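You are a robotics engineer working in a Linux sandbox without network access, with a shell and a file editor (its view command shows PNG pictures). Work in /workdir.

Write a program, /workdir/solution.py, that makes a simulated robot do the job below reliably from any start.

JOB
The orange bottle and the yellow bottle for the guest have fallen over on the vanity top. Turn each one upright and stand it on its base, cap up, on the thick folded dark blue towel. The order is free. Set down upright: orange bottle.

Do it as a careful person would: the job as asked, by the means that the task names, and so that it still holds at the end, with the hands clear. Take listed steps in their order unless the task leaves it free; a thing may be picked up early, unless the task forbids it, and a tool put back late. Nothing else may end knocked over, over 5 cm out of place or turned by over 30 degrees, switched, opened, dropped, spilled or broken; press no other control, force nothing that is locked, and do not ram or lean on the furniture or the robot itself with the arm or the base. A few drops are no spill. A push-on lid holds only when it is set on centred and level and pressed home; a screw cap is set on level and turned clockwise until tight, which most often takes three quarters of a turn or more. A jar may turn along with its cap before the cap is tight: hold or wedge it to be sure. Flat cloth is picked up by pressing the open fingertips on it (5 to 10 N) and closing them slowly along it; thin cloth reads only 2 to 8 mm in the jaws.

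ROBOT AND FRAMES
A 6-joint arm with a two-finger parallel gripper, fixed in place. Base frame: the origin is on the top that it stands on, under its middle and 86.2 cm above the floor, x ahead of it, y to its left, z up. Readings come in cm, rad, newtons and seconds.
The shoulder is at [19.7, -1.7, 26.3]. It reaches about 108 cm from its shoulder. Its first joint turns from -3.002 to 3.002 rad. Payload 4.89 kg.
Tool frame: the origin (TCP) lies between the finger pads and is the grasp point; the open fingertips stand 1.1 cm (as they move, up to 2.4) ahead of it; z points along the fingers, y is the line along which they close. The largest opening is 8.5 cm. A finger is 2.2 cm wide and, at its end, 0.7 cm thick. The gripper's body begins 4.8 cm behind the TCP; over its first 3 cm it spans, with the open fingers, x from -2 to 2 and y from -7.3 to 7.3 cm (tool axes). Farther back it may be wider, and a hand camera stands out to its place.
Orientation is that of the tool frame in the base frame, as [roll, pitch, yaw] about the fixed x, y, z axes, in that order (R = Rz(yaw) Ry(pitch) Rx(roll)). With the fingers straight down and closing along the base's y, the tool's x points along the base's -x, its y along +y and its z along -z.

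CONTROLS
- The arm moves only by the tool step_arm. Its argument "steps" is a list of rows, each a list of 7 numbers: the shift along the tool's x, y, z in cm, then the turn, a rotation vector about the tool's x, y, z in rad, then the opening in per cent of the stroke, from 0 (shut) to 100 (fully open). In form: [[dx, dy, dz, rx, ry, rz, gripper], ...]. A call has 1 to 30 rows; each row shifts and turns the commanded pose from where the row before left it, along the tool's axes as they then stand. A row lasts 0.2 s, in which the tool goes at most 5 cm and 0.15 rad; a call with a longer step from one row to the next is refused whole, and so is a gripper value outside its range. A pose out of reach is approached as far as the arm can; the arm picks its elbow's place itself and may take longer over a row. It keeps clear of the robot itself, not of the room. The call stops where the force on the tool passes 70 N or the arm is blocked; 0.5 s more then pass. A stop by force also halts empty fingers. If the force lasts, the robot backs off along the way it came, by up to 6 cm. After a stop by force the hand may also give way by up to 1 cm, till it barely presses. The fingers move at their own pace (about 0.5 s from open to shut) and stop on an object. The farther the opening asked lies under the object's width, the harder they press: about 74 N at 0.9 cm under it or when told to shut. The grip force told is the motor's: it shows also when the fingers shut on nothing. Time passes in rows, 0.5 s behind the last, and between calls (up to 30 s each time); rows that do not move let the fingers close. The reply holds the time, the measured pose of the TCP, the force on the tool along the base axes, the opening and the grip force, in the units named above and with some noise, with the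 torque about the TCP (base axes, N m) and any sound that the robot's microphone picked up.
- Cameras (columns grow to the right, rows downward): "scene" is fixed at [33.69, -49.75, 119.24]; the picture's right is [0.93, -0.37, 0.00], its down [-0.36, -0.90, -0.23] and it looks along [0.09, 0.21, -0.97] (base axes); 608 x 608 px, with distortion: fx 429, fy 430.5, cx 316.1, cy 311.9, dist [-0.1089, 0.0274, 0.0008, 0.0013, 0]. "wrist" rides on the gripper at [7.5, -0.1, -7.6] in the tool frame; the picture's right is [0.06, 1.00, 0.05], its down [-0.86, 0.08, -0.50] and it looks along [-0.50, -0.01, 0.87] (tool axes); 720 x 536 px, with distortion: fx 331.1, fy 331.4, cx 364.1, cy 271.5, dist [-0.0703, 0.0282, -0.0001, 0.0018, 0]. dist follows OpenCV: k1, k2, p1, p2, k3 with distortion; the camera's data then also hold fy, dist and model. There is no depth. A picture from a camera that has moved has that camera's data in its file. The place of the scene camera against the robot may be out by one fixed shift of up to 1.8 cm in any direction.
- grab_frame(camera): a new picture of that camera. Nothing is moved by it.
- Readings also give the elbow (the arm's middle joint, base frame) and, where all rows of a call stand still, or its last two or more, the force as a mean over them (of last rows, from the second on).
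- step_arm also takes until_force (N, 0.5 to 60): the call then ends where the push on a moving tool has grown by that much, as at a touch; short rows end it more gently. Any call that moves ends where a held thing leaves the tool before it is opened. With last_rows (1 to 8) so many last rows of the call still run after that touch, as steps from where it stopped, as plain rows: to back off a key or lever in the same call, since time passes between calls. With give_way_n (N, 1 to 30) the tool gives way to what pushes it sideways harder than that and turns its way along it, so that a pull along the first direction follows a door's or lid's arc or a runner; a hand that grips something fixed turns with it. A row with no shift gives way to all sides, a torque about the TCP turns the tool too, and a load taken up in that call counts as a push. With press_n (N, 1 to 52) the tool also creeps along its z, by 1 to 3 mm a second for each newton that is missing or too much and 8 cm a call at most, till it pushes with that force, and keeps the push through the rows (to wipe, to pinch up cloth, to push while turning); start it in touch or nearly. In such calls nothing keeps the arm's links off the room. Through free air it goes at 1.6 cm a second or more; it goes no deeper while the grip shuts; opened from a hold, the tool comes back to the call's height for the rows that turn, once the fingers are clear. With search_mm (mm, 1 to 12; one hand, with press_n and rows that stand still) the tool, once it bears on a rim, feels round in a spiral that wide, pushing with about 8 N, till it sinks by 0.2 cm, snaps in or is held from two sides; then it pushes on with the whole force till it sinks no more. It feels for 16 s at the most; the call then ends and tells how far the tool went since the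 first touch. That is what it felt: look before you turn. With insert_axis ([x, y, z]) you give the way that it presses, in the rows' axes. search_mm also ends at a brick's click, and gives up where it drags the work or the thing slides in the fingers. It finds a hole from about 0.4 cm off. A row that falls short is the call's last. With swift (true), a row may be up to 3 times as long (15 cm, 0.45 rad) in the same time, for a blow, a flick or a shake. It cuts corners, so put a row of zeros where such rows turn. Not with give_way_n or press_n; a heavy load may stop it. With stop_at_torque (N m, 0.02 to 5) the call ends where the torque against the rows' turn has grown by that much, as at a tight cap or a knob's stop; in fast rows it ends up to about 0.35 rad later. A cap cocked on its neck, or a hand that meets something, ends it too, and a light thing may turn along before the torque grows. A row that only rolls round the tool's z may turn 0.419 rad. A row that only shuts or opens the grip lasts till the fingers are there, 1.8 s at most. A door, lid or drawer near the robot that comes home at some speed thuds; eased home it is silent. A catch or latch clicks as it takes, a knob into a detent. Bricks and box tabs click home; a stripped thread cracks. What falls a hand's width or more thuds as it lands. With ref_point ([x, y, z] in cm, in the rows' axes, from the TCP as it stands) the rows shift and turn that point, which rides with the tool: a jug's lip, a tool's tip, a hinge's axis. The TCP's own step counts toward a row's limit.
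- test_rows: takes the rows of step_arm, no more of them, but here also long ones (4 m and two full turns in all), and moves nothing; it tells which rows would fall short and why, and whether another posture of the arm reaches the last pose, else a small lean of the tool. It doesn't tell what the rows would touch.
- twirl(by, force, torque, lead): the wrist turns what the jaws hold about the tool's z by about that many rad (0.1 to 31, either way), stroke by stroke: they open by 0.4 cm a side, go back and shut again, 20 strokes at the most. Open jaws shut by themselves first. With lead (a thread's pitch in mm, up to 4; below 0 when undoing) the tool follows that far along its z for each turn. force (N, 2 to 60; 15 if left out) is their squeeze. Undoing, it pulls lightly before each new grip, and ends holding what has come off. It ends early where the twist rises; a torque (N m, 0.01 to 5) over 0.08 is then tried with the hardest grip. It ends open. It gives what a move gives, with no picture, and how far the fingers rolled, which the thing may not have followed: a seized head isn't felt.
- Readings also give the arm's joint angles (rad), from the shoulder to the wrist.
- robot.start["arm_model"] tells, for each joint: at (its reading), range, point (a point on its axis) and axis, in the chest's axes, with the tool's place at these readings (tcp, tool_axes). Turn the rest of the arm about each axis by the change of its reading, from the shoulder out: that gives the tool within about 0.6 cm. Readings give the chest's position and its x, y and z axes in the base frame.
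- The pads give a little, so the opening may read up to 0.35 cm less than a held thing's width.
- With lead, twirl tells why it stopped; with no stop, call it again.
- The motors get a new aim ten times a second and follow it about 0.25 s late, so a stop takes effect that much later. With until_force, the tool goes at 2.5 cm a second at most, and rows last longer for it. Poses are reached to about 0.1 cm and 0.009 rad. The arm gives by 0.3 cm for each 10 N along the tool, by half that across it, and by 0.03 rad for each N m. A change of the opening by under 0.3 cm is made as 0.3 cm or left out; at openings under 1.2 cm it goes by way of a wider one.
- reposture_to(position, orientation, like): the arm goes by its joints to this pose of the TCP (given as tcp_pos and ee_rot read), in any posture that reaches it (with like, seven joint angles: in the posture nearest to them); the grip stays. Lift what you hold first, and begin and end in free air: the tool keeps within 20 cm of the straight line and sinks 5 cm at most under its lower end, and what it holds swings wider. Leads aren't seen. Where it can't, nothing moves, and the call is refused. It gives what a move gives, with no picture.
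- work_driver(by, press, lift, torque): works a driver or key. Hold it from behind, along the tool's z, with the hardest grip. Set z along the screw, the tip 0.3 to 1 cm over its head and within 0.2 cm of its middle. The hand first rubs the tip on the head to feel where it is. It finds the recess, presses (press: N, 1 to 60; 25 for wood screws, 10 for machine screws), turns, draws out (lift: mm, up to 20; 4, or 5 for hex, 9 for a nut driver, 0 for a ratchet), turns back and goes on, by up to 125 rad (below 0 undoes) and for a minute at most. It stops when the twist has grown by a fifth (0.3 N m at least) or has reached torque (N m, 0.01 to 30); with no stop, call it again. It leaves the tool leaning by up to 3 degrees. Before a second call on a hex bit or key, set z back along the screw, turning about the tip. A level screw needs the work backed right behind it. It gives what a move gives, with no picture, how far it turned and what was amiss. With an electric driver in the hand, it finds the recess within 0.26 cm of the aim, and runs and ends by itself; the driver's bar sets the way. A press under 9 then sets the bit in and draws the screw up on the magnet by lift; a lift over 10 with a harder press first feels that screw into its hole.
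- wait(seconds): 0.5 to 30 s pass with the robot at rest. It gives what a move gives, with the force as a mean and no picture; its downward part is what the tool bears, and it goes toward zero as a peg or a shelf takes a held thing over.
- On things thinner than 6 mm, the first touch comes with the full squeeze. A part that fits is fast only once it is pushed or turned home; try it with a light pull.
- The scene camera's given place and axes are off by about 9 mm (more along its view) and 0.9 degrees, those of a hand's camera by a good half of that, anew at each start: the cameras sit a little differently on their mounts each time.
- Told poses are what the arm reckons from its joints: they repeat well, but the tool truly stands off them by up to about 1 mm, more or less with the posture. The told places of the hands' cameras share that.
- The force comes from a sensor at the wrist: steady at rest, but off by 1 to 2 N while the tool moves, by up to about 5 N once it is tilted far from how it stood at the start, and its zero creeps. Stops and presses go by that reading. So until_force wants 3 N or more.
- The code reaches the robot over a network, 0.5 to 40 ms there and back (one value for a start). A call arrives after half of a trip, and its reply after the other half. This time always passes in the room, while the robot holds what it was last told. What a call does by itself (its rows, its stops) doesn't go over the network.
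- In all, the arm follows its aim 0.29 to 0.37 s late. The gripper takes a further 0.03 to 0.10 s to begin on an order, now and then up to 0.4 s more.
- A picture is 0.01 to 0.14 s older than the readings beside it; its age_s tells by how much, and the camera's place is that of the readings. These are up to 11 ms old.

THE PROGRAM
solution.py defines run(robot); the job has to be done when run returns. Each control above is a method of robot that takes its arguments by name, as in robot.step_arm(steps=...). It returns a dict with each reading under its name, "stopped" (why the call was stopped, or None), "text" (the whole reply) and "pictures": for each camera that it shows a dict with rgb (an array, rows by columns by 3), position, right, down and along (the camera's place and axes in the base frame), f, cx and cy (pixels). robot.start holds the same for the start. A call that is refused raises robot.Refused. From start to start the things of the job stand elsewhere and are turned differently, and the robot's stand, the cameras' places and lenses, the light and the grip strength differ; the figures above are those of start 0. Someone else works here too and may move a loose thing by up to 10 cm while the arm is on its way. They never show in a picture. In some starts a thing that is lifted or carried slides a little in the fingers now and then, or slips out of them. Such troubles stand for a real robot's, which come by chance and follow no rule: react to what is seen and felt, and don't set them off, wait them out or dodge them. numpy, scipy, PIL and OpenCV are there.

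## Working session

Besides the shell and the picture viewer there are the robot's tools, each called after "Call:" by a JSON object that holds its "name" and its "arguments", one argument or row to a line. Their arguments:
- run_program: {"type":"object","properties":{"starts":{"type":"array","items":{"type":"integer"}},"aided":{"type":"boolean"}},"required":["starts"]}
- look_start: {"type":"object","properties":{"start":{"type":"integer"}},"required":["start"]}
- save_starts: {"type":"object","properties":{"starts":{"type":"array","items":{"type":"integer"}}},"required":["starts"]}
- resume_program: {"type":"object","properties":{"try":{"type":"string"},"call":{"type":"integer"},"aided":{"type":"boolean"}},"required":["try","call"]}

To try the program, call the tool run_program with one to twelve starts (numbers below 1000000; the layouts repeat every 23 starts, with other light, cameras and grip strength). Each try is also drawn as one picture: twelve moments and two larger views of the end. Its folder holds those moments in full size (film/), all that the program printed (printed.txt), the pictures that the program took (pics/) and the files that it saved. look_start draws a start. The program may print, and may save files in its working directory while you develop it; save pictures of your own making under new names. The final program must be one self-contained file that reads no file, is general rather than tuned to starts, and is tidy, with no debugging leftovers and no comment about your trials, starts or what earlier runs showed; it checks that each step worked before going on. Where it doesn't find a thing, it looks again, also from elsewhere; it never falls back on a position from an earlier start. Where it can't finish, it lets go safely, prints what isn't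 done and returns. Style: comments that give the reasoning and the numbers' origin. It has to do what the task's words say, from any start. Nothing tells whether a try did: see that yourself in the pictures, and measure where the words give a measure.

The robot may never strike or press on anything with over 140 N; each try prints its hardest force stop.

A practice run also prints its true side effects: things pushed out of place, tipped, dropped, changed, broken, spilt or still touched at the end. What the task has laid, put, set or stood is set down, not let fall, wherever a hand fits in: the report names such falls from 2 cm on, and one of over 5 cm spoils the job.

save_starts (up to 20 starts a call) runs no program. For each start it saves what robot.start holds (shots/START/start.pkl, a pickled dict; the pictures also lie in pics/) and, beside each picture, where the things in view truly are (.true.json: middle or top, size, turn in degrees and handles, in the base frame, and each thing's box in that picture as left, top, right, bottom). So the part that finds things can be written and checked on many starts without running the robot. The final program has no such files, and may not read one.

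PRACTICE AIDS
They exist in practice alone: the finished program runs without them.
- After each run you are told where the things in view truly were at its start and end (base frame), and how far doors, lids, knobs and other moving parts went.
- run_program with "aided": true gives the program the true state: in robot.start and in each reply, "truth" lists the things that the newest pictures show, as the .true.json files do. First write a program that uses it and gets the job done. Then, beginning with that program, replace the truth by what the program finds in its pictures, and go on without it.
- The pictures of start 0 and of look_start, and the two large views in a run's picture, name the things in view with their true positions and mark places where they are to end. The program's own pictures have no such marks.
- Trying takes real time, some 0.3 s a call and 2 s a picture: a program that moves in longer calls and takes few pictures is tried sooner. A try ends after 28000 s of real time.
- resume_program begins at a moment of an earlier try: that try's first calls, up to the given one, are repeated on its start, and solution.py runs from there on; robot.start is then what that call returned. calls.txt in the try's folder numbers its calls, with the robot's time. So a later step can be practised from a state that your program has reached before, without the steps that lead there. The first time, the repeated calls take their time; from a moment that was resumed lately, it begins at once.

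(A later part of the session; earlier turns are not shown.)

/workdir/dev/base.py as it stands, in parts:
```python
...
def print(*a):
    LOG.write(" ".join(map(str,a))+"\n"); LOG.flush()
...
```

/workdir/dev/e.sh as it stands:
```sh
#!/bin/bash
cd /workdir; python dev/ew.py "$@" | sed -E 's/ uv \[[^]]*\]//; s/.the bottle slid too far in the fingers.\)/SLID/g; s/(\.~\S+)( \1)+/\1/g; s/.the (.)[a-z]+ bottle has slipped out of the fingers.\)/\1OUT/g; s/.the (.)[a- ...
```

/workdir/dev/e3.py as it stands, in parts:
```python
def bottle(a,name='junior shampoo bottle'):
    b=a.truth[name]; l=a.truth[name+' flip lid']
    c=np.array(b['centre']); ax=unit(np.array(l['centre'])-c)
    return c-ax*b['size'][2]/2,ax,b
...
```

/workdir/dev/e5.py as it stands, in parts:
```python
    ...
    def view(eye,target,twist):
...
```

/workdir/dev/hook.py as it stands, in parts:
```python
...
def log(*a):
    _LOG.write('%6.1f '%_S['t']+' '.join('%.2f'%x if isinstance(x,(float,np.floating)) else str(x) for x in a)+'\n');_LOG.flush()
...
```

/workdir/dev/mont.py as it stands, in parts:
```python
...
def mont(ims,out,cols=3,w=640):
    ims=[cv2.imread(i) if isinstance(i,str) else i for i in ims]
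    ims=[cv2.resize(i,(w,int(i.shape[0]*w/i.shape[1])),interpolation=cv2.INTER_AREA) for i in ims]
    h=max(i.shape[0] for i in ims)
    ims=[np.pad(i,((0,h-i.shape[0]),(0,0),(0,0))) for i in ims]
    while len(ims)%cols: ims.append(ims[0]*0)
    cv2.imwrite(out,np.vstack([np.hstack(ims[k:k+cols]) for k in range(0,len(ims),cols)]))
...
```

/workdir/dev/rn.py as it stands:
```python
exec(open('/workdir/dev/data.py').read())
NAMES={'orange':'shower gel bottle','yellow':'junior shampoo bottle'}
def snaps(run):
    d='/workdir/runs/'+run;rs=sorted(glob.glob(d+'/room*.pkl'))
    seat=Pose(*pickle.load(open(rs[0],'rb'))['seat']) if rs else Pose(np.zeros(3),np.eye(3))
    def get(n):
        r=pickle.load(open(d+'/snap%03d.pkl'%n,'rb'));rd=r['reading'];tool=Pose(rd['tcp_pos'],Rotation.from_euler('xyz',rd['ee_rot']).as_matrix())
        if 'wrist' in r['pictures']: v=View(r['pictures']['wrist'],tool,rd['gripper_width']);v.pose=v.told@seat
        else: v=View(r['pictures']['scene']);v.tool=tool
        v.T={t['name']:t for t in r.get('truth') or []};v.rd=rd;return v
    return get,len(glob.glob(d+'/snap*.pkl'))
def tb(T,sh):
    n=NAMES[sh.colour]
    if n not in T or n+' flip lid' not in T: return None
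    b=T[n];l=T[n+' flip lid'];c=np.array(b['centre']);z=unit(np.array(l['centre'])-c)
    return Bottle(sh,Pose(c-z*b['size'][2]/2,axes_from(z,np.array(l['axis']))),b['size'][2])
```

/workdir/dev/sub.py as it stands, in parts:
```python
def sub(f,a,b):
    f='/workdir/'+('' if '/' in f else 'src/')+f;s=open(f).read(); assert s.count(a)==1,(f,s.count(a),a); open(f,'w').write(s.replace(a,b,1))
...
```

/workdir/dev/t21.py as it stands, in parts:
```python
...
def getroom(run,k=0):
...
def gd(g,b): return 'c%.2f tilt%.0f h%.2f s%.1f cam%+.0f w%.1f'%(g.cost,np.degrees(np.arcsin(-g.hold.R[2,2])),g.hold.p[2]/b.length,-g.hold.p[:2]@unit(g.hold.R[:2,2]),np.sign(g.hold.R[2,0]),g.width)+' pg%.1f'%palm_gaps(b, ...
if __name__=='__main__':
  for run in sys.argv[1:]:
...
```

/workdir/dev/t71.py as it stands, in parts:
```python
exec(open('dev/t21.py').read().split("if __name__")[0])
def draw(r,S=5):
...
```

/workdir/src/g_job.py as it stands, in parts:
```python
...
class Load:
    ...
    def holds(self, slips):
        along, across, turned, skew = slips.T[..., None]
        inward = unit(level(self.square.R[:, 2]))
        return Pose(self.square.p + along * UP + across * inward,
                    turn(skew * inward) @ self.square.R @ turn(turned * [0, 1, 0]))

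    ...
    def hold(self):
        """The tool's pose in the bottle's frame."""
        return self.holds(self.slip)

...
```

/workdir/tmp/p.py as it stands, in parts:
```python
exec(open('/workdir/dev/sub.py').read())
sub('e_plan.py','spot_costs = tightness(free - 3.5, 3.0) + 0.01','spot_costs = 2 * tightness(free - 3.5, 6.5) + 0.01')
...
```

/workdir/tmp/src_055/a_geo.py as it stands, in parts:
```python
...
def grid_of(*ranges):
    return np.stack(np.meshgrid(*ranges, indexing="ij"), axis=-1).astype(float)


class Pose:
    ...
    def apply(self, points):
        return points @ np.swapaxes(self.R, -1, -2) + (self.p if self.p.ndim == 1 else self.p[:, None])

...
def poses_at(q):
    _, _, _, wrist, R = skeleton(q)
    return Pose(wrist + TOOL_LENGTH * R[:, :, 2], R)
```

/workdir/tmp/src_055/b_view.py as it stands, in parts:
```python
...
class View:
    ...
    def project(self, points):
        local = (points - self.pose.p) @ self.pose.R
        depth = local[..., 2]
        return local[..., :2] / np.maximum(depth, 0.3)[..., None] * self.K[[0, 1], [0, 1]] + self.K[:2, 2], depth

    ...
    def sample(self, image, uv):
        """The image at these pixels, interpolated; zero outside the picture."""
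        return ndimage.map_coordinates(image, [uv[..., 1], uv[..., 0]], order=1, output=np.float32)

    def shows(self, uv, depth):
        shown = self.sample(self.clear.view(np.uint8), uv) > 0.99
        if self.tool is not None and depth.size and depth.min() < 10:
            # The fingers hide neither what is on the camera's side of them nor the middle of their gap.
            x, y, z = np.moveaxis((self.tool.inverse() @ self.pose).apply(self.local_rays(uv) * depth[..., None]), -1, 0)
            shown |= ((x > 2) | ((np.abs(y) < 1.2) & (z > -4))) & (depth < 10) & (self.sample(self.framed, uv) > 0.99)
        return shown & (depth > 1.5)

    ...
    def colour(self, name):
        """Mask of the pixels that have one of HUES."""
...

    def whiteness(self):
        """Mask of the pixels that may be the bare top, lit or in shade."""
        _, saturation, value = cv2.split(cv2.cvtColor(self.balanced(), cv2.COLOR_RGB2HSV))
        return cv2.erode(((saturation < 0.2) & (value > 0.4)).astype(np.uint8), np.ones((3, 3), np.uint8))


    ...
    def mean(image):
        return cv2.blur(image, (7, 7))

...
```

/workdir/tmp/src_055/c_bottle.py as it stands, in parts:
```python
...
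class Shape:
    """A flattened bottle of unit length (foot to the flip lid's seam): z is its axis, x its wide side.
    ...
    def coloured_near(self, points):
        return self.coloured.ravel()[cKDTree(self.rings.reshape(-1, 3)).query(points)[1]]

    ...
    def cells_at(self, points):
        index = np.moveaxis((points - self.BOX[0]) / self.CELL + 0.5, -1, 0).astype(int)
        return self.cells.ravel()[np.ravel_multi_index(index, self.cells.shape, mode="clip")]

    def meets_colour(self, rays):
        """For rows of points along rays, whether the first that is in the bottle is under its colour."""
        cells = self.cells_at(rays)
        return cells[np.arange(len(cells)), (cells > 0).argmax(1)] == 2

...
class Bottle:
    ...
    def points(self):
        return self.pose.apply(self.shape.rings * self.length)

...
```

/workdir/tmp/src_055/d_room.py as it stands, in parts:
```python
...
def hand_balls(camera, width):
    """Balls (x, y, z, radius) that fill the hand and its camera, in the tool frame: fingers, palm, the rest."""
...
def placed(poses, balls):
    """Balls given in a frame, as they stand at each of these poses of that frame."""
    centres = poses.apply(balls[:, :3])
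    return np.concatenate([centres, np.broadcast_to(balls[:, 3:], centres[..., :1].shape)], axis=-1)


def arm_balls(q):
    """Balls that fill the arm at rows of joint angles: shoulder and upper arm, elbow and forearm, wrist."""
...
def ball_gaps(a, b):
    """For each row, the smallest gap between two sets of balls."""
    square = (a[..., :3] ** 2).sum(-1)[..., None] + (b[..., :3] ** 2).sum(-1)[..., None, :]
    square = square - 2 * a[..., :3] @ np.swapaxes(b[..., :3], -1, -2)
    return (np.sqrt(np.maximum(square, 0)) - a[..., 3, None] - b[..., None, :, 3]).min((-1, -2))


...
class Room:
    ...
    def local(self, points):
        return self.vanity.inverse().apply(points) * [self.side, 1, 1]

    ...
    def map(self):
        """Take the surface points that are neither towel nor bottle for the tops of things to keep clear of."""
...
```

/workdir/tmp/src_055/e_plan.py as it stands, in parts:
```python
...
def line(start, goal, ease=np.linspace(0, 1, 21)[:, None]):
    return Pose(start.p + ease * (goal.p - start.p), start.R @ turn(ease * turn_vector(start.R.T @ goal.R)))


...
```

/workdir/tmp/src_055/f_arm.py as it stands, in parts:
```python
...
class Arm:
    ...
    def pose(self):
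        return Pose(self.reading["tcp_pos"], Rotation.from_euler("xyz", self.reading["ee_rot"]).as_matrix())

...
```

View /workdir/tmp/a.png

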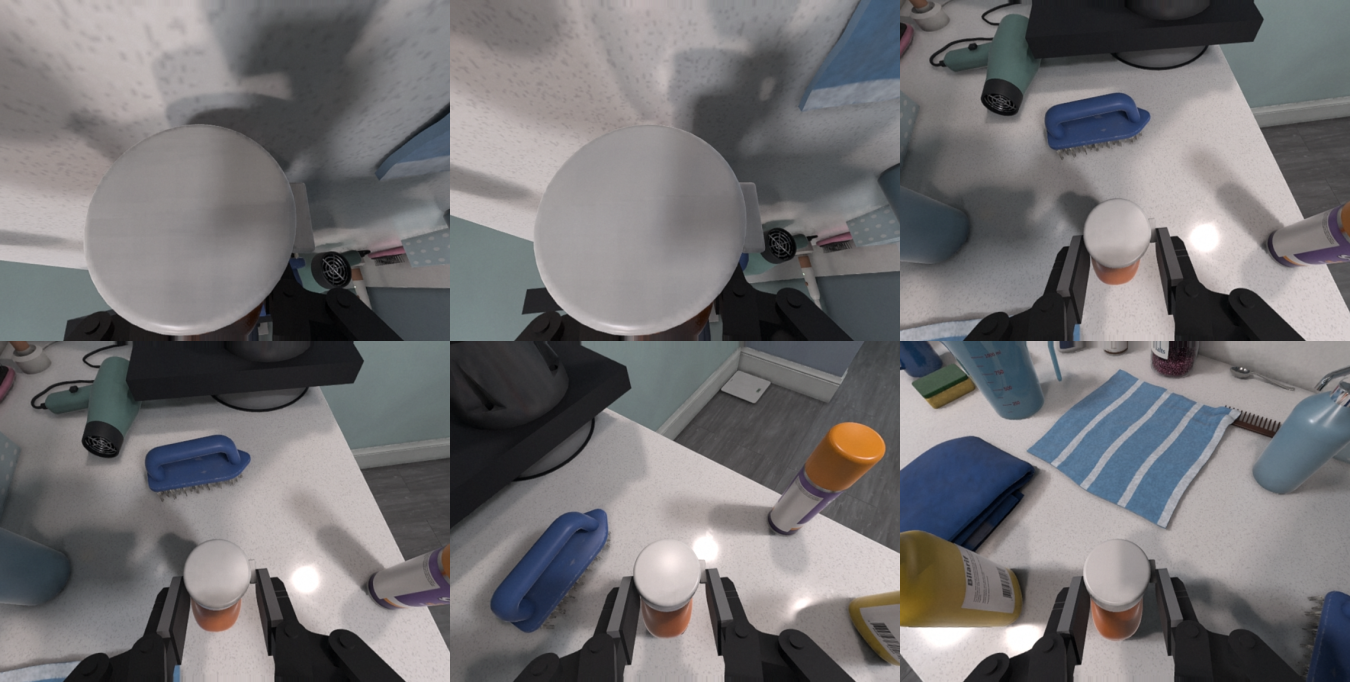

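```bash
cd /workdir && cat > /tmp/a.py <<'E'
exec(open('dev/t21.py').read().split("if __name__")[0])
import re
r=getroom('055_start1032',0)
P=r.points[(np.linalg.norm(r.local(r.points)[:,:2]-[32,48],axis=1)<6)];print(P.mean(0),P[:,2].max())
c=P.mean(0)
get,n=snaps('055_start1032')
ims=[]
for k in range(2,80):
    v=get(k);uv,d=v.project(np.array([[c[0],c[1],0],[c[0],c[1],15]]))
    if d[0]>5 and (uv[0]>30).all() and (uv[0]<np.array(v.size)-30).all():
        im=v.rgb[...,::-1].copy();cv2.line(im,uv[0].astype(int),uv[1].astype(int),(0,0,255),2);u,w=uv[0].astype(int)
        im=cv2.copyMakeBorder(im,100,100,100,100,0)[w:w+200,u:u+200].copy();cv2.putText(im,'%d t%.0f'%(k,v.rd['t']),(3,18),0,.6,(0,0,255),2);ims.append(im)
mont(ims[3:27],'tmp/a.png',8,160)
E
python /tmp/a.py; sed -n 1,110p src/c_bottle.py
```

```text
[ 39.39 -33.08  14.72] 18.622417077422142

# ----------------------------------------------------------------- bottles

class Shape:
    """A flattened bottle of unit length (foot to the flip lid's seam): z is its axis, x its wide side.

    profile: rows of height, half width, half thickness and squareness of the
    section (2 is an ellipse). labels: for the +y and the -y face, the lower
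    and upper end of the white label and the part of the width that it covers.
    """

    BOX, CELL = np.array([(-0.21, -0.13, -0.02), (0.21, 0.13, 1.08)]), 0.005  # a box round it, cut into cells

    def __init__(self, colour, usual_length, profile, labels, coloured_up_to):
        self.colour, self.usual_length = colour, usual_length
        profile = np.array(profile)
        self.section = PchipInterpolator(profile[:, 0], profile[:, 1:])
        self.top = profile[-1, 0]
        heights = np.unique(np.concatenate([profile[:, 0], np.arange(0.05, self.top, 0.025)]).round(3))
        angles = np.linspace(0, 2 * np.pi, 48, endpoint=False)
        self.rings = np.array([self.surface(h, angles) for h in heights])
        self.normals = np.array([self.normal(h, angles) for h in heights])
        # The rims are listed twice, the second time with the normal of the end face.
        self.rings = np.concatenate([self.rings[:1], self.rings, self.rings[-1:]])
        self.normals = np.concatenate([0 * self.normals[:1] - UP, self.normals, 0 * self.normals[:1] + UP])
        x, y, z = np.moveaxis(self.rings, 2, 0)
        self.coloured = z <= coloured_up_to
        borders = []
        for face, (low, high, part) in zip((1, -1), labels):
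            self.coloured &= ~((y * face > 0) & (z > low) & (z < high) & (np.abs(x) < part * x.max(1, keepdims=True)))
            edge = np.arccos(part ** (self.section(0.3)[2] / 2))
            borders += [(h, face * a, face * way, 0) for h in np.arange(low + 0.03, high - 0.02, 0.04)
                        for a, way in ((edge, 1), (np.pi - edge, -1))]
            borders += [(high, face * a, 0, -1) for a in np.linspace(edge + 0.2, np.pi - edge - 0.2, 9)]
        # Points where label or cap begin: place, surface normal, and the way out of the colour.
        borders = [(self.surface(h, a), self.normal(h, a),
                    unit(self.surface(h + 0.01 * dh, a + 0.01 * da) - self.surface(h, a))) for h, a, da, dh in borders]
        if coloured_up_to < self.top:
            borders += [(self.surface(0.92, a), heading(a), UP) for a in angles]
        self.borders = np.array(borders)
        self.coarse_skin, self.fine_skin = self.skin(13, 12), self.skin(42, 48)
        cells = grid_of(*[np.arange(low, high, self.CELL) for low, high in zip(*self.BOX)])
        filled = np.abs(cells[..., 1]) < self.depth(cells, 1)
        self.cells = filled.astype(np.int8)  # 0 outside, 1 under label or white cap, 2 under the colour
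        self.cells[filled] += self.coloured_near(cells[filled])

    def coloured_near(self, points):
        return self.coloured.ravel()[cKDTree(self.rings.reshape(-1, 3)).query(points)[1]]

    def depth(self, points, k):
        """Half the bottle's extent along its axis k (0 or 1) on the lines through these points."""
        heights = np.clip(points[..., 2], 0, self.top)
        *halves, squareness = np.moveaxis(self.section(heights), -1, 0)
        rest = np.maximum(1 - np.abs(points[..., 1 - k] / halves[1 - k]) ** squareness, 0)
        return halves[k] * rest ** (1 / squareness) * (heights == points[..., 2])

    def cells_at(self, points):
        index = np.moveaxis((points - self.BOX[0]) / self.CELL + 0.5, -1, 0).astype(int)
        return self.cells.ravel()[np.ravel_multi_index(index, self.cells.shape, mode="clip")]

    def meets_colour(self, rays):
        """For rows of points along rays, whether the first that is in the bottle is under its colour."""
        cells = self.cells_at(rays)
        return cells[np.arange(len(cells)), (cells > 0).argmax(1)] == 2

    def skin(self, rows, columns):
        """The coloured patches of the surface: their places, and normals as long as their areas."""
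        angles = np.linspace(0, 2 * np.pi, columns, endpoint=False)
        corners = np.array([self.surface(h, angles) for h in np.linspace(0, self.top, rows + 1)])
        corners = np.concatenate([corners[:1] * UP, corners, corners[-1:] * UP])
        beside = np.roll(corners, -1, 1)
        places = (corners[:-1] + corners[1:] + beside[:-1] + beside[1:]).reshape(-1, 3) / 4
        areas = np.cross(beside[1:] - corners[:-1], corners[1:] - beside[:-1]).reshape(-1, 3) / 2
        coloured = self.coloured_near(places)
        return places[coloured], areas[coloured]

    def surface(self, height, angle):
        a, b, squareness = self.section(height)
        c, s = np.cos(angle), np.sin(angle)
        return np.stack([a * np.sign(c) * np.abs(c) ** (2 / squareness),
                         b * np.sign(s) * np.abs(s) ** (2 / squareness), height + 0 * c], axis=-1)

    def normal(self, height, angle):
        around = self.surface(height, angle + 0.05) - self.surface(height, angle - 0.05)
        along = self.surface(min(height + 0.004, self.top), angle) - self.surface(max(height - 0.004, 0), angle)
        return unit(np.cross(around, along))


# Proportions measured from calibrated pictures of the two bottles. Their size is fitted anew each time.
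ORANGE = Shape("orange", 18.0,
               [(0.0, 0.180, 0.107, 2.55), (0.02, 0.188, 0.112, 2.55), (0.15, 0.192, 0.115, 2.55),
                (0.38, 0.178, 0.109, 2.55), (0.62, 0.193, 0.116, 2.55), (0.70, 0.185, 0.111, 2.55),
                (0.80, 0.137, 0.096, 2.35), (0.90, 0.096, 0.097, 2.0), (0.915, 0.098, 0.098, 2.0),
                (0.92, 0.110, 0.110, 2.0), (1.05, 0.110, 0.110, 2.0)],
               labels=[(0.27, 0.60, 0.91), (0.11, 0.537, 0.86)], coloured_up_to=0.913)
YELLOW = Shape("yellow", 20.0,
               [(0.0, 0.186, 0.105, 2.5), (0.02, 0.192, 0.110, 2.5), (0.38, 0.194, 0.113, 2.5),
                (0.68, 0.193, 0.112, 2.5), (0.75, 0.183, 0.103, 2.5), (0.82, 0.137, 0.091, 2.3),
                (0.90, 0.093, 0.094, 2.0), (0.915, 0.101, 0.101, 2.0),
                (0.92, 0.103, 0.103, 2.0), (1.046, 0.103, 0.103, 2.0)],
               labels=[(0.09, 0.63, 0.90), (0.11, 0.573, 0.845)], coloured_up_to=1.1)

LOOSE = [3, 3, 3, 0.4, 0.4, 0.4]  # how far off a rough guess may be; see Bottle.fitted
NEAR = [1, 1, 0.5, 0.1, 0.1, 0.2, 0.01]  # and one from a moment ago
FINE = (0.7, 0.5, 0.4, 0.3, 0.3)  # how far from the outline a good guess looks for edges, round by round
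GOOD_MATCH = 0.55  # the bottles mostly reach 0.75 and more
FAIR_MATCH = 0.45  # enough where a bottle is expected, though it be shaded or partly hidden


class Bottle:
```

View /workdir/tmp/a.png

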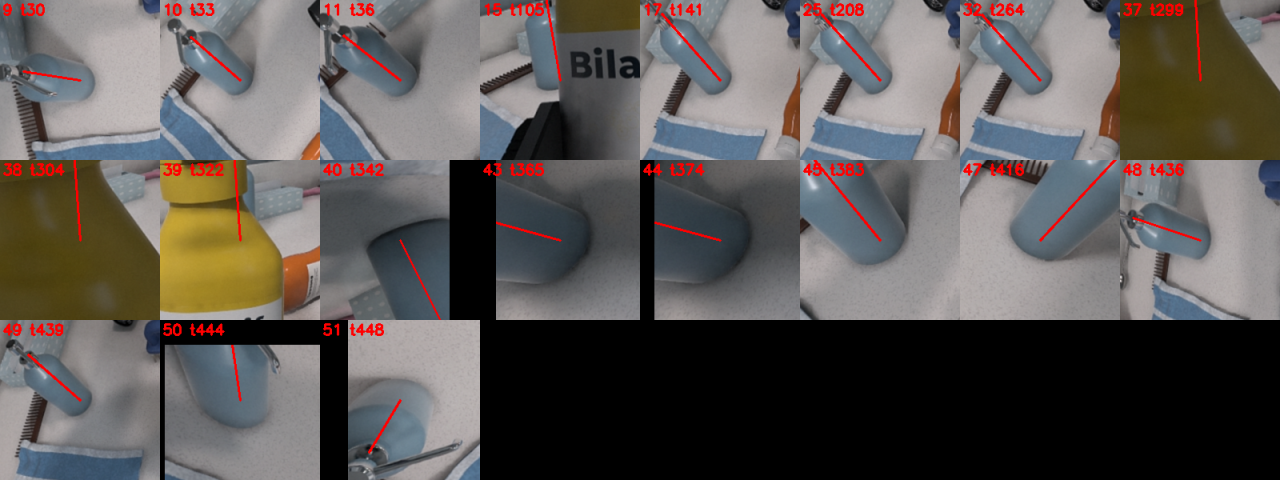

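```bash
cd /workdir && dev/e.sh 055_start1032 | cut -c1-2500; grep -v "^ *[0-9.]* *\(#\|snap\|test\)" runs/055_start1032/log.txt | awk '$1>448' | grep -v "^ *[oy](" | cut -c1-150 | grep -v "confirm\|close_on" | head -50
```

```text
== 055_start1032 
 36.2 1.55 t-10 h.42 s1.2 c+ w7.0 . !!81.2 'as the bottle now sits in the fingers, the arm has no room to set (-0.2,0.3,13.7,-1.3) put_down OK R 
 148.9 1.69 t20 h.34 s0.8 c+ w7.0 (0.1,0,6.3,-0.8) !!176.0 'as the bottle now sits in the fingers, the arm has no room to set put_down OK R 
 212.3 0.75 t10 h.42 s0.4 c+ w7.1 (0.2,0.3,3.1,-0.9) !!232.8 'as the bottle now sits in the fingers, the arm has no room to set put_down OK R 
 267.9 0.72 t10 h.42 s0.4 c+ w7.0 . . . on_top OK 
 322.0 0.37 t40 h.54 s0.8 c+ w3.7 . . !!369.0 "the hand ended 3.4 cm short of its goal (stopped in row 3: the for . . . . put_down OK R 
 447.7 0.28 t20 h.67 s-0.8 c+ w4.1 (2.6,-0.5,0.4) LOOK first OK 
 551.5 0.40 t20 h.67 s-0.8 c+ w4.1 . . . . LOOK first OK 
 660.9 1.70 t50 h.67 s0.4 c+ w3.7 . LEFT !!688.6 oOUT R LOOK 
 726.6 0.19 t30 h.42 s0.8 c+ w6.0 . (0.1,-0.5,-0.3) on_top OK LOOK LOOK shut_lid OK 
 838.6 1.49 t40 h.67 s-0.4 c- w3.7 . . . . LOOK second OK
 473.2 check_hold (2s) in_hand slip(2.6,-0.5,0.4) tilt19.7 h0.813 s-0.32 cam+1 y(59,4,10) lean 0.5 L 18.3
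 486.0 check_hold (2s) in_hand slip(2.6,-0.5,0.4) tilt19.7 h0.813 s-0.32 cam+1 y(74,-5,21) lean 5.5 L 18.3
 491.2 check_hold (2s) in_hand slip(2.6,-0.5,0.4) tilt19.7 h0.813 s-0.32 cam+1 y(77,-3,21) lean 5.0 L 18.3
 501.6 check_hold (2s) in_hand slip(2.6,-0.5,0.4) tilt19.7 h0.813 s-0.32 cam+1 y(77,-3,11) lean 5.1 L 18.3
 551.5 look_round table -0.14 towel (76.3,0.1,5.4)(21.4,15.8) None 
 551.5 stand_first (16s) DONE
 551.5 choose (6s) cost 0.40 tilt20.0 h0.670 s-0.80 cam+1 w 4.10 uv [-1.26 -2.63] yaw 135.00
 578.4 check_hold (2s) in_hand slip(0.0,0.0,0.0) tilt19.4 h0.669 s-0.79 cam+1 y(78,-2,16) lean 7.9 L 18.3
 586.1 check_hold (2s) in_hand slip(0.0,0.0,0.0) tilt19.4 h0.669 s-0.79 cam+1 y(76,-3,21) lean 4.8 L 18.3
 591.4 check_hold (2s) in_hand slip(0.0,0.0,0.0) tilt19.4 h0.669 s-0.79 cam+1 y(78,-0,21) lean 5.1 L 18.3
 601.7 check_hold (2s) in_hand slip(0.0,0.0,0.0) tilt19.4 h0.669 s-0.79 cam+1 y(79,-0,12) lean 5.2 L 18.3
 660.9 look_round table -0.14 towel (76.3,0.1,5.4)(21.4,15.8) None 
 660.9 stand_first (18s) DONE
 660.9 choose (3s) cost 1.70 tilt50.0 h0.670 s0.40 cam+1 w 3.78 uv [2.82 1.37] yaw -138.56
 680.9 check_hold (2s) in_hand slip(0.0,0.0,0.0) tilt49.8 h0.673 s0.52 cam+1 o(48,-4,12) lean 0.2 L 16.3
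 688.6 !! stand_second Trouble('the orange bottle has slipped out of the fingers')
 709.0 look_round (5s) table -0.14 towel (76.3,0.1,5.4)(21.4,15.8) None 
 709.0 recover (5s) DONE
 726.6 look_round table -0.14 towel (76.3,0.1,5.4)(21.4,15.8) None 
 726.6 choose (3s) cost 0.19 tilt30.0 h0.420 s0.80 cam+1 w 6.05 uv [-3.76 30.82] yaw -48.36
 748.7 check_hold (2s) in_hand slip(0.0,0.0,0.0) tilt29.6 h0.421 s0.73 cam+1 o(55,13,6) lean 91.0 L 16.3
 760.0 check_hold (2s) in_hand slip(0.1,-0.5,-0.3) tilt29.9 h0.426 s1.19 cam+1 o(49,-9,17) lean 0.3 L 16.3
 765.4 check_hold (2s) in_hand slip(0.1,-0.5,-0.3) tilt29.9 h0.426 s1.19 cam+1 o(46,-7,15) lean 0.1 L 16.3
 783.2 stand_on_top (12s) DONE
 798.9 look_round table -0.14 towel (76.3,0.1,5.4)(21.4,15.8) None 
 838.6 look_round table -0.14 towel (76.3,0.1,5.4)(21.4,15.8) None 
 838.6 shut_lid DONE
 838.6 choose (2s) cost 1.49 tilt40.0 h0.670 s-0.40 cam-1 w 3.79 uv [2.81 1.39] yaw 41.43
 859.9 check_hold (2s) in_hand slip(0.0,0.0,0.0) tilt39.9 h0.670 s-0.33 cam-1 o(47,-8,12) lean 0.1 L 16.4
 868.2 check_hold (2s) in_hand slip(0.0,0.0,0.0) tilt39.9 h0.670 s-0.33 cam-1 o(72,5,20) lean 0.1 L 16.4
 872.8 check_hold (2s) in_hand slip(0.0,0.0,0.0) tilt39.9 h0.670 s-0.33 cam-1 o(73,4,20) lean 0.0 L 16.4
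 883.3 check_hold (2s) in_hand slip(0.0,0.0,0.0) tilt39.9 h0.670 s-0.33 cam-1 o(75,3,11) lean 0.1 L 16.4
 932.7 look_round table -0.14 towel (76.3,0.1,5.4)(21.4,15.8) None 
 932.7 stand_second (13s) DONE
```

```bash
cd /workdir && cat > /tmp/a.py <<'E'
exec(open('dev/t21.py').read().split("if __name__")[0])
import re
r=getroom('055_start1032',0)
c=np.array([39.4,-33.1,18.3])
get,n=snaps('055_start1032')
ims=[]
G=grid_of(np.arange(-10,10,.1),np.arange(-10,10,.1),[0])[:,:,0]+c
for k in range(2,n):
    v=get(k);uv,d=v.project(G)
    if v.shows(uv,d)[80:120,80:120].mean()>.9 and v.pose.p[2]>30:
        im=cv2.remap(v.rgb[...,::-1].copy(),uv[...,0].astype('f4'),uv[...,1].astype('f4'),1);cv2.putText(im,'%d t%.0f'%(k,v.rd['t']),(3,18),0,.6,(0,0,255),2);ims.append(im)
mont(ims[:24],'tmp/a.png',8,160)
for l in open('runs/055_start1032/log.txt'):
    m=re.search(r' q \[([^]]*)\]',l)
    if m:
        q=np.array([list(map(float,m.group(1).split()))]);B=np.concatenate([*arm_balls(q),placed(poses_at(q),hand_balls(r.camera,8.5))],1)
        g=ball_gaps(B,np.array([[*c,0]]))[0]
        if g<8: print(l[:14],'%.1f'%g,end='; ')
E
python /tmp/a.py
```

```text
 500.6     #24 5.9;  501.6     #24 5.9;  504.6     #25 5.9;  505.6     #25 5.9;  506.4     #25 5.9;  507.5     #25 5.9;  509.4     #25 5.9;  510.2     #25 5.9;  511.1     #25 5.9;  513.1     #25 5.9;  514.3     #25 5.9;  515.2     #26 5.9;  517.2     #26 5.9;  518.5     #26 5.9;  520.5     #26 5.9;  522.1     #26 5.9;  526.1     #26 5.4;  528.2     #26 5.4;  529.8     #26 5.4;  532.4     #27 3.3;  533.9     #27 3.3;  535.2     #27 4.0;  567.0     #28 4.6;  568.1     #28 4.6;  572.4     #29 8.0;  573.5     #29 8.0;  575.1     #29 8.0;  637.7     #33 7.6;  639.8     #33 7.6;  641.3     #33 7.6;  644.2     #34 3.3;  645.6     #34 3.5;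 
```

View /workdir/tmp/a.png

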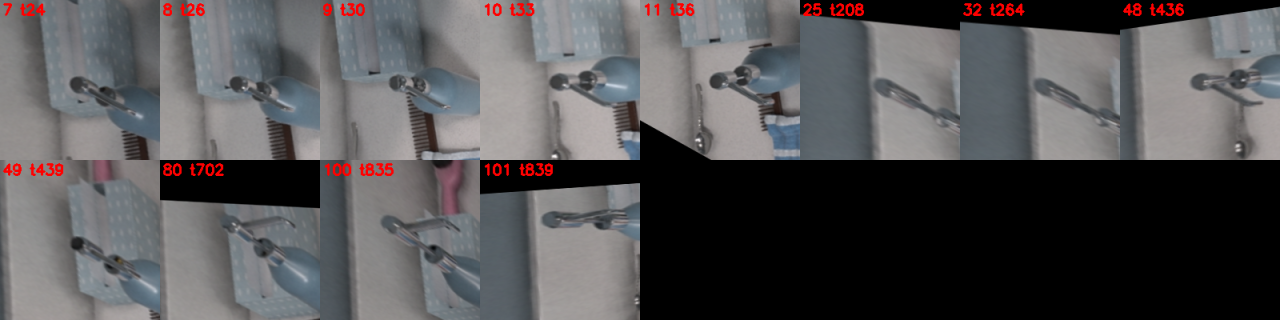

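```bash
cd /workdir && cat dev/t66.py; cat dev/sub.py; grep -n "cells_at\|meets_colour\|\.cells" src/*.py
```

```text
# in-hand tracker evaluation. args: l|s o|y|oy [variant file]
import sys,os;A=sys.argv[1:];sys.argv=sys.argv[:1]
os.environ['OMP_NUM_THREADS']=os.environ['OPENBLAS_NUM_THREADS']='1'
exec(open('/workdir/dev/rn.py').read());cv2.setNumThreads(1);SHOW=0.7
for f in ('f_arm','g_job'): exec(open('/workdir/src/%s.py'%f).read())
for f in A[2:]: exec(open(f).read() if f.endswith('.py') else f)
from multiprocessing import Pool
class FA:
    def __init__(s,v): s.v=v;s.pose=v.tool;s.width=v.width
    def grip(s,w): pass
    def look(s): return s.v
def one(e):
    get,_=snaps(e['run']);sh=ORANGE if e['c']=='orange' else YELLOW;o=[]
    for i,(k,p,R) in enumerate(e['its'][:4]):
        v=get(k)
        if i==0:
            j=Job.__new__(Job);j.arm=FA(v);L=j.close_on(Bottle(sh,Pose(*e['pre'][1:]),e['L']))
        else: L.track(v)
        t=Bottle(sh,Pose(p,R),e['L']);y=v.tool.R[:,1];n=unit(np.cross(y,R[:,2]));n*=np.sign(n@v.tool.R[:,2])
        def err(b): d=b.axis-t.axis;return [(b.middle-t.middle)@t.axis,(b.on_axis(.65)-t.on_axis(.65))@n,(b.pose.p-p)@n,d@n/DEG,d@y/DEG]
        o.append(err(L.held_by(v.tool))+err(L.bottle.at(v.tool@L.square.inverse()))+[k])
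    return np.array(o)
D=[e for e in pickle.load(open('/workdir/tmp/holds2.pkl','rb')) if e['lying']==(A[0]=='l') and e['c'][0] in A[1]]
t0=time.time();R=Pool(2).map(one,D,1)
for e,r in zip(D,R):
    x=r[-1]
    if np.abs(x[1:3]).max()>SHOW or abs(x[0])>1: print(e['run'][1:].replace('_start','/'),e['c'][0],int(r[0,-1]),int(x[-1]),e['hd'][4:7],'true(%.1f,%.1f,%.0f)'%tuple(x[[5,6,8]]),'err al%.1f sh%.1f ft%.1f'%tuple(x[:3]))
E=np.abs(np.array([r[-1] for r in R]));m=np.abs(E[:,5:8]).max(1)>.8
for e in(E[m],E[~m]): print(len(e),'mean',e[:,:5].mean(0),'p90',np.percentile(e[:,:5],90,axis=0),'%.0fs'%(time.time()-t0))
def sub(f,a,b):
    f='/workdir/'+('' if '/' in f else 'src/')+f;s=open(f).read(); assert s.count(a)==1,(f,s.count(a),a); open(f,'w').write(s.replace(a,b,1))
def cut(f,a,z,b):
    "replace from the start of a up to (not including) z"
    f='/workdir/'+('' if '/' in f else 'src/')+f;s=open(f).read(); i=s.index(a); j=s.index(z,i) if z else len(s); open(f,'w').write(s[:i]+b+s[j:])
src/c_bottle.py:44:        self.cells = filled.astype(np.int8)  # 0 outside, 1 under label or white cap, 2 under the colour
src/c_bottle.py:45:        self.cells[filled] += self.coloured_near(cells[filled])
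src/c_bottle.py:57:    def cells_at(self, points):
src/c_bottle.py:59:        return self.cells.ravel()[np.ravel_multi_index(index, self.cells.shape, mode="clip")]
src/c_bottle.py:61:    def meets_colour(self, rays):
src/c_bottle.py:63:        cells = self.cells_at(rays)
src/g_job.py:37:        shown = bottle.shape.cells_at(self.square.apply(rays[:, 0]) / bottle.length) == 0
src/g_job.py:77:        looks = np.array([shape.meets_colour(hold.apply(self.rays) / length) for hold in self.holds(slips)])
```

```bash
cd /workdir && python dev/t66.py l o | tail -14; python dev/t66.py s o | tail -6
python - <<'E'
exec(open('/workdir/dev/sub.py').read())
sub('c_bottle.py','''        self.cells = filled.astype(np.int8)  # 0 outside, 1 under label or white cap, 2 under the colour
        self.cells[filled] += self.coloured_near(cells[filled])
''','''        self.cells = np.full(filled.shape, self.AIR, np.int8)
        self.cells[filled] = np.where(self.coloured_near(cells[filled]), self.COLOUR, self.LABEL)
        self.cells[filled & (cells[..., 2] > coloured_up_to)] = self.WHITE_CAP
''')
sub('c_bottle.py','''cut into cells
''','''cut into cells
    AIR, LABEL, COLOUR, WHITE_CAP = range(4)  # what a cell is, or lies under
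''')
sub('c_bottle.py','''    def meets_colour(self, rays):
        """For rows of points along rays, whether the first that is in the bottle is under its colour."""
        cells = self.cells_at(rays)
        return cells[np.arange(len(cells)), (cells > 0).argmax(1)] == 2
''','''    def met_by(self, rays):
        """For rows of points along rays, what each ray meets first."""
        cells = self.cells_at(rays)
        return cells[np.arange(len(cells)), (cells != self.AIR).argmax(1)]
''')
sub('g_job.py',"/ bottle.length) == 0","/ bottle.length) == Shape.AIR")
sub('g_job.py','''        looks = np.array([shape.meets_colour(hold.apply(self.rays) / length) for hold in self.holds(slips)])
        return (looks != coloured) * np.maximum(coloured, lit)
''','''        white = view.sample(view.whiteness(0.25), self.pixels)
        met = np.array([shape.met_by(hold.apply(self.rays) / length) for hold in self.holds(slips)])
        return np.where(met == Shape.WHITE_CAP, 1 - white, ((met == Shape.COLOUR) != coloured) * np.maximum(coloured, lit))
''')
sub('b_view.py','''    def whiteness(self):
        """Mask of the pixels that may be the bare top, lit or in shade."""''','''    def whiteness(self, darkest=0.4):
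        """Mask of the pixels that may be something white, such as the bare top, lit or in shade."""''')
sub('b_view.py',"(value > 0.4)).astype","(value > darkest)).astype")
E
echo NEW; python dev/t66.py l o | tail -14; python dev/t66.py s o | tail -6
```

```text
33/13 o 13 14 10. true(-0.1,-3.5,-0) err al0.1 sh-0.3 ft-0.7
34/13 o 13 14 11. true(0.2,-3.6,-0) err al0.4 sh-0.7 ft-0.9
34/6 o 24 27 20. true(-0.1,-0.4,-3) err al0.2 sh-0.2 ft-0.9
34/7 o 73 76 39. true(7.8,2.4,1) err al3.3 sh4.8 ft4.6
36/19 o 13 16 20. true(-0.1,-1.9,-35) err al0.3 sh0.0 ft0.8
36/7 o 13 16 21. true(-0.3,-2.0,-41) err al0.1 sh-0.5 ft4.0
36/7 o 23 26 20. true(8.9,1.4,-1) err al-0.8 sh-0.8 ft-0.5
37/2 o 27 30 19. true(-0.1,-0.4,-4) err al0.0 sh-0.0 ft1.0
37/20 o 13 16 19. true(0.0,-0.0,-1) err al0.5 sh0.1 ft1.0
37/21 o 13 16 12. true(-0.3,-0.3,0) err al0.1 sh-0.1 ft-1.5
38/6 o 20 23 20. true(0.1,-0.5,-4) err al0.2 sh-0.1 ft-1.2
38/6 o 53 56 30. true(0.8,-0.7,-4) err al0.4 sh0.1 ft0.9
16 mean [0.41 0.56 0.94 3.02 0.72] p90 [0.61 0.78 2.46 4.13 1.73] 261s
77 mean [0.11 0.07 0.24 0.99 0.37] p90 [0.23 0.18 0.58 2.85 0.78] 261s
38/6 o 99 100 9.8 true(4.0,-1.5,0) err al1.2 sh-0.9 ft-0.9
39/8 o 95 96 10. true(4.0,0.1,-0) err al-1.4 sh0.6 ft0.7
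39/8 o 102 105 9.6 true(3.0,-0.1,0) err al1.1 sh-0.5 ft-0.4
39/8 o 150 153 9.8 true(0.3,0.7,4) err al-0.5 sh-0.3 ft-1.1
19 mean [1.01 0.4  0.41 0.73 0.47] p90 [1.85 0.75 0.77 1.45 1.13] 193s
42 mean [0.09 0.08 0.2  0.6  0.49] p90 [0.17 0.16 0.66 2.26 1.09] 193s
NEW
Still running in the background as job /tmp/bash_jobs.1000/b5c0d22efe9c (pid 19217).
```

```bash
cd /workdir && sed -n '/NEW/,$p' /tmp/bash_jobs.1000/b5c0d22efe9c/stdout; cat /tmp/bash_jobs.1000/b5c0d22efe9c/stderr | tail -3; cat dev/t65.py; python dev/t65.py | cut -c1-200 | tail -30
```

```text
NEW
34/6 o 24 27 20. true(-0.1,-0.4,-3) err al0.1 sh-0.0 ft-0.8
34/7 o 73 76 39. true(7.8,2.4,1) err al6.9 sh4.6 ft5.3
34/8 o 19 22 40. true(-0.0,-0.4,1) err al-2.2 sh-0.5 ft-0.7
34/9 o 27 30 29. true(0.1,-0.0,-0) err al0.4 sh0.5 ft1.9
36/7 o 13 16 21. true(-0.3,-2.0,-41) err al-0.0 sh-0.7 ft2.8
37/2 o 27 30 19. true(-0.1,-0.4,-4) err al0.0 sh-0.0 ft1.0
37/21 o 13 16 12. true(-0.3,-0.3,0) err al0.1 sh-0.1 ft-1.5
37/22 o 13 16 42. true(0.1,-0.0,0) err al-2.7 sh-0.1 ft-0.2
38/6 o 20 23 20. true(0.1,-0.5,-4) err al0.2 sh-0.0 ft-1.2
38/6 o 53 56 30. true(0.8,-0.7,-4) err al0.4 sh0.1 ft1.1
39/18 o 23 26 0.4 true(-0.0,-0.1,0) err al0.1 sh-0.1 ft-0.8
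39/8 o 77 80 40. true(0.2,0.1,-0) err al-1.9 sh0.2 ft0.2
16 mean [0.7  0.51 0.86 2.84 0.75] p90 [1.13 0.65 1.97 4.49 1.72] 212s
77 mean [0.21 0.08 0.23 0.98 0.41] p90 [0.3  0.17 0.64 2.67 0.84] 212s
38/21 o 31 34 5.0 true(0.1,0.5,2) err al-0.1 sh-0.2 ft-0.8
39/8 o 95 96 10. true(4.0,0.1,-0) err al-1.3 sh0.5 ft0.6
39/8 o 143 144 9.8 true(3.3,0.8,0) err al-1.6 sh0.4 ft0.4
39/8 o 150 153 9.8 true(0.3,0.7,4) err al-0.4 sh-0.2 ft-1.1
19 mean [0.72 0.21 0.26 0.73 0.51] p90 [1.4  0.49 0.53 1.84 1.16] 186s
42 mean [0.08 0.08 0.2  0.61 0.5 ] p90 [0.12 0.16 0.63 2.3  1.09] 186s
import re,glob,sys
n=0
for f in sorted(glob.glob('runs/0[45][1257]_*/log.txt')):
    run=f.split('/')[1]
    if run[:3] not in('041','042','047','051','055'): continue
    L=open(f).read().split('\n');z=None;ev=[];lifts=0;click=False;lean=0;sl=0
    for i,l in enumerate(L):
        m=re.search(r'#\d+ step_arm.*?\[\S+, \S+, (\S+)\]',l)
        if m: z=float(m[1])
        if 'close_on' in l and '!!' not in l: lifts+=1;lean=float(re.search(r'lean (\S+)',l)[1])
        if 'click' in l: click=True
        m=re.search(r'!! (stand\w+|put_down).*the (\w)\w+ bottle has slipped',l)
        if m: ev.append('%s%s%.0f'%(m[2],'|' if lean<30 else '_',z))
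        if 'shut_lid' in l and 'DONE' in l: ev.append('LID+' if click else 'lid-');click=False
        m=re.search(r'check_hold.*slip\(([^,]+),([^,]+)',l)
        if m: sl=max(sl,abs(float(m[1])),abs(float(m[2])))
    n+=1
    if ev or lifts>3 or sl>1.5: print(run[:3]+'/'+run[9:],'n%d'%lifts,'s%.0f'%sl,*ev,end=' ;; ')
print(n)
041/23 n6 s4 o_6 ;; 041/27 n4 s4 ;; 041/30 n4 s6 ;; 041/32 n8 s1 ;; 041/35 n6 s0 ;; 042/31 n4 s1 o|23 ;; 042/39 n5 s2 o_15 o|28 ;; 042/43 n3 s5 ;; 042/44 n2 s3 ;; 042/45 n10 s7 ;; 047/39 n14 s5 o_15 y
```

```bash
cd /workdir && python dev/t65.py | sed 's/ ;; /\n/g' | grep "[oy][_|]" | tr '\n' ';'; cat > /tmp/a.py <<'E'
exec(open('dev/t21.py').read().split("if __name__")[0])
ims=[]
for run,ks in(('034_start8',(19,20,21,22)),('037_start22',(13,14,15,16)),('034_start7',(73,74,75,76))):
    get,n=snaps(run)
    for k in ks:
        v=get(k);im=v.rgb[...,::-1].copy();m=v.whiteness(.25)==0;im[m&((np.indices(m.shape).sum(0)%8)<2)]=(255,0,255);ims.append(im)
mont(ims,'tmp/a.png',4,340)
E
python /tmp/a.py
```

```text
041/23 n6 s4 o_6;042/31 n4 s1 o|23;042/39 n5 s2 o_15 o|28;047/39 n14 s5 o_15 y|30 y_9 y_40;047/43 n12 s8 y|28;051/1032 n39 s0 y_6 y_6 y_6 y_6 y_7 y_6 y_14 y_7 y_6 y_6 y_11;051/2016 n24 s1 y_9 y_6 y_6 y_11 o_6 LID+;051/2024 n13 s5 y_9 y_7 y_27 lid-;051/2338 n25 s4 y_15 y_8 y_10 y_10 y_7 y_6 y_12;051/2343 n6 s4 o_7 lid-;051/46 n6 s0 y_7;055/1032 n10 s3 o|24 LID+;055/2361 n11 s4 y_18 y_7 y_7 o_9 LID+;055/3002 n4 s2 y|30 y_17;055/3006 n4 s1 o_13;055/3008 n18 s5 lid- y_7 o_13 y|26 LID+ y|28 y_27 lid-;
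```

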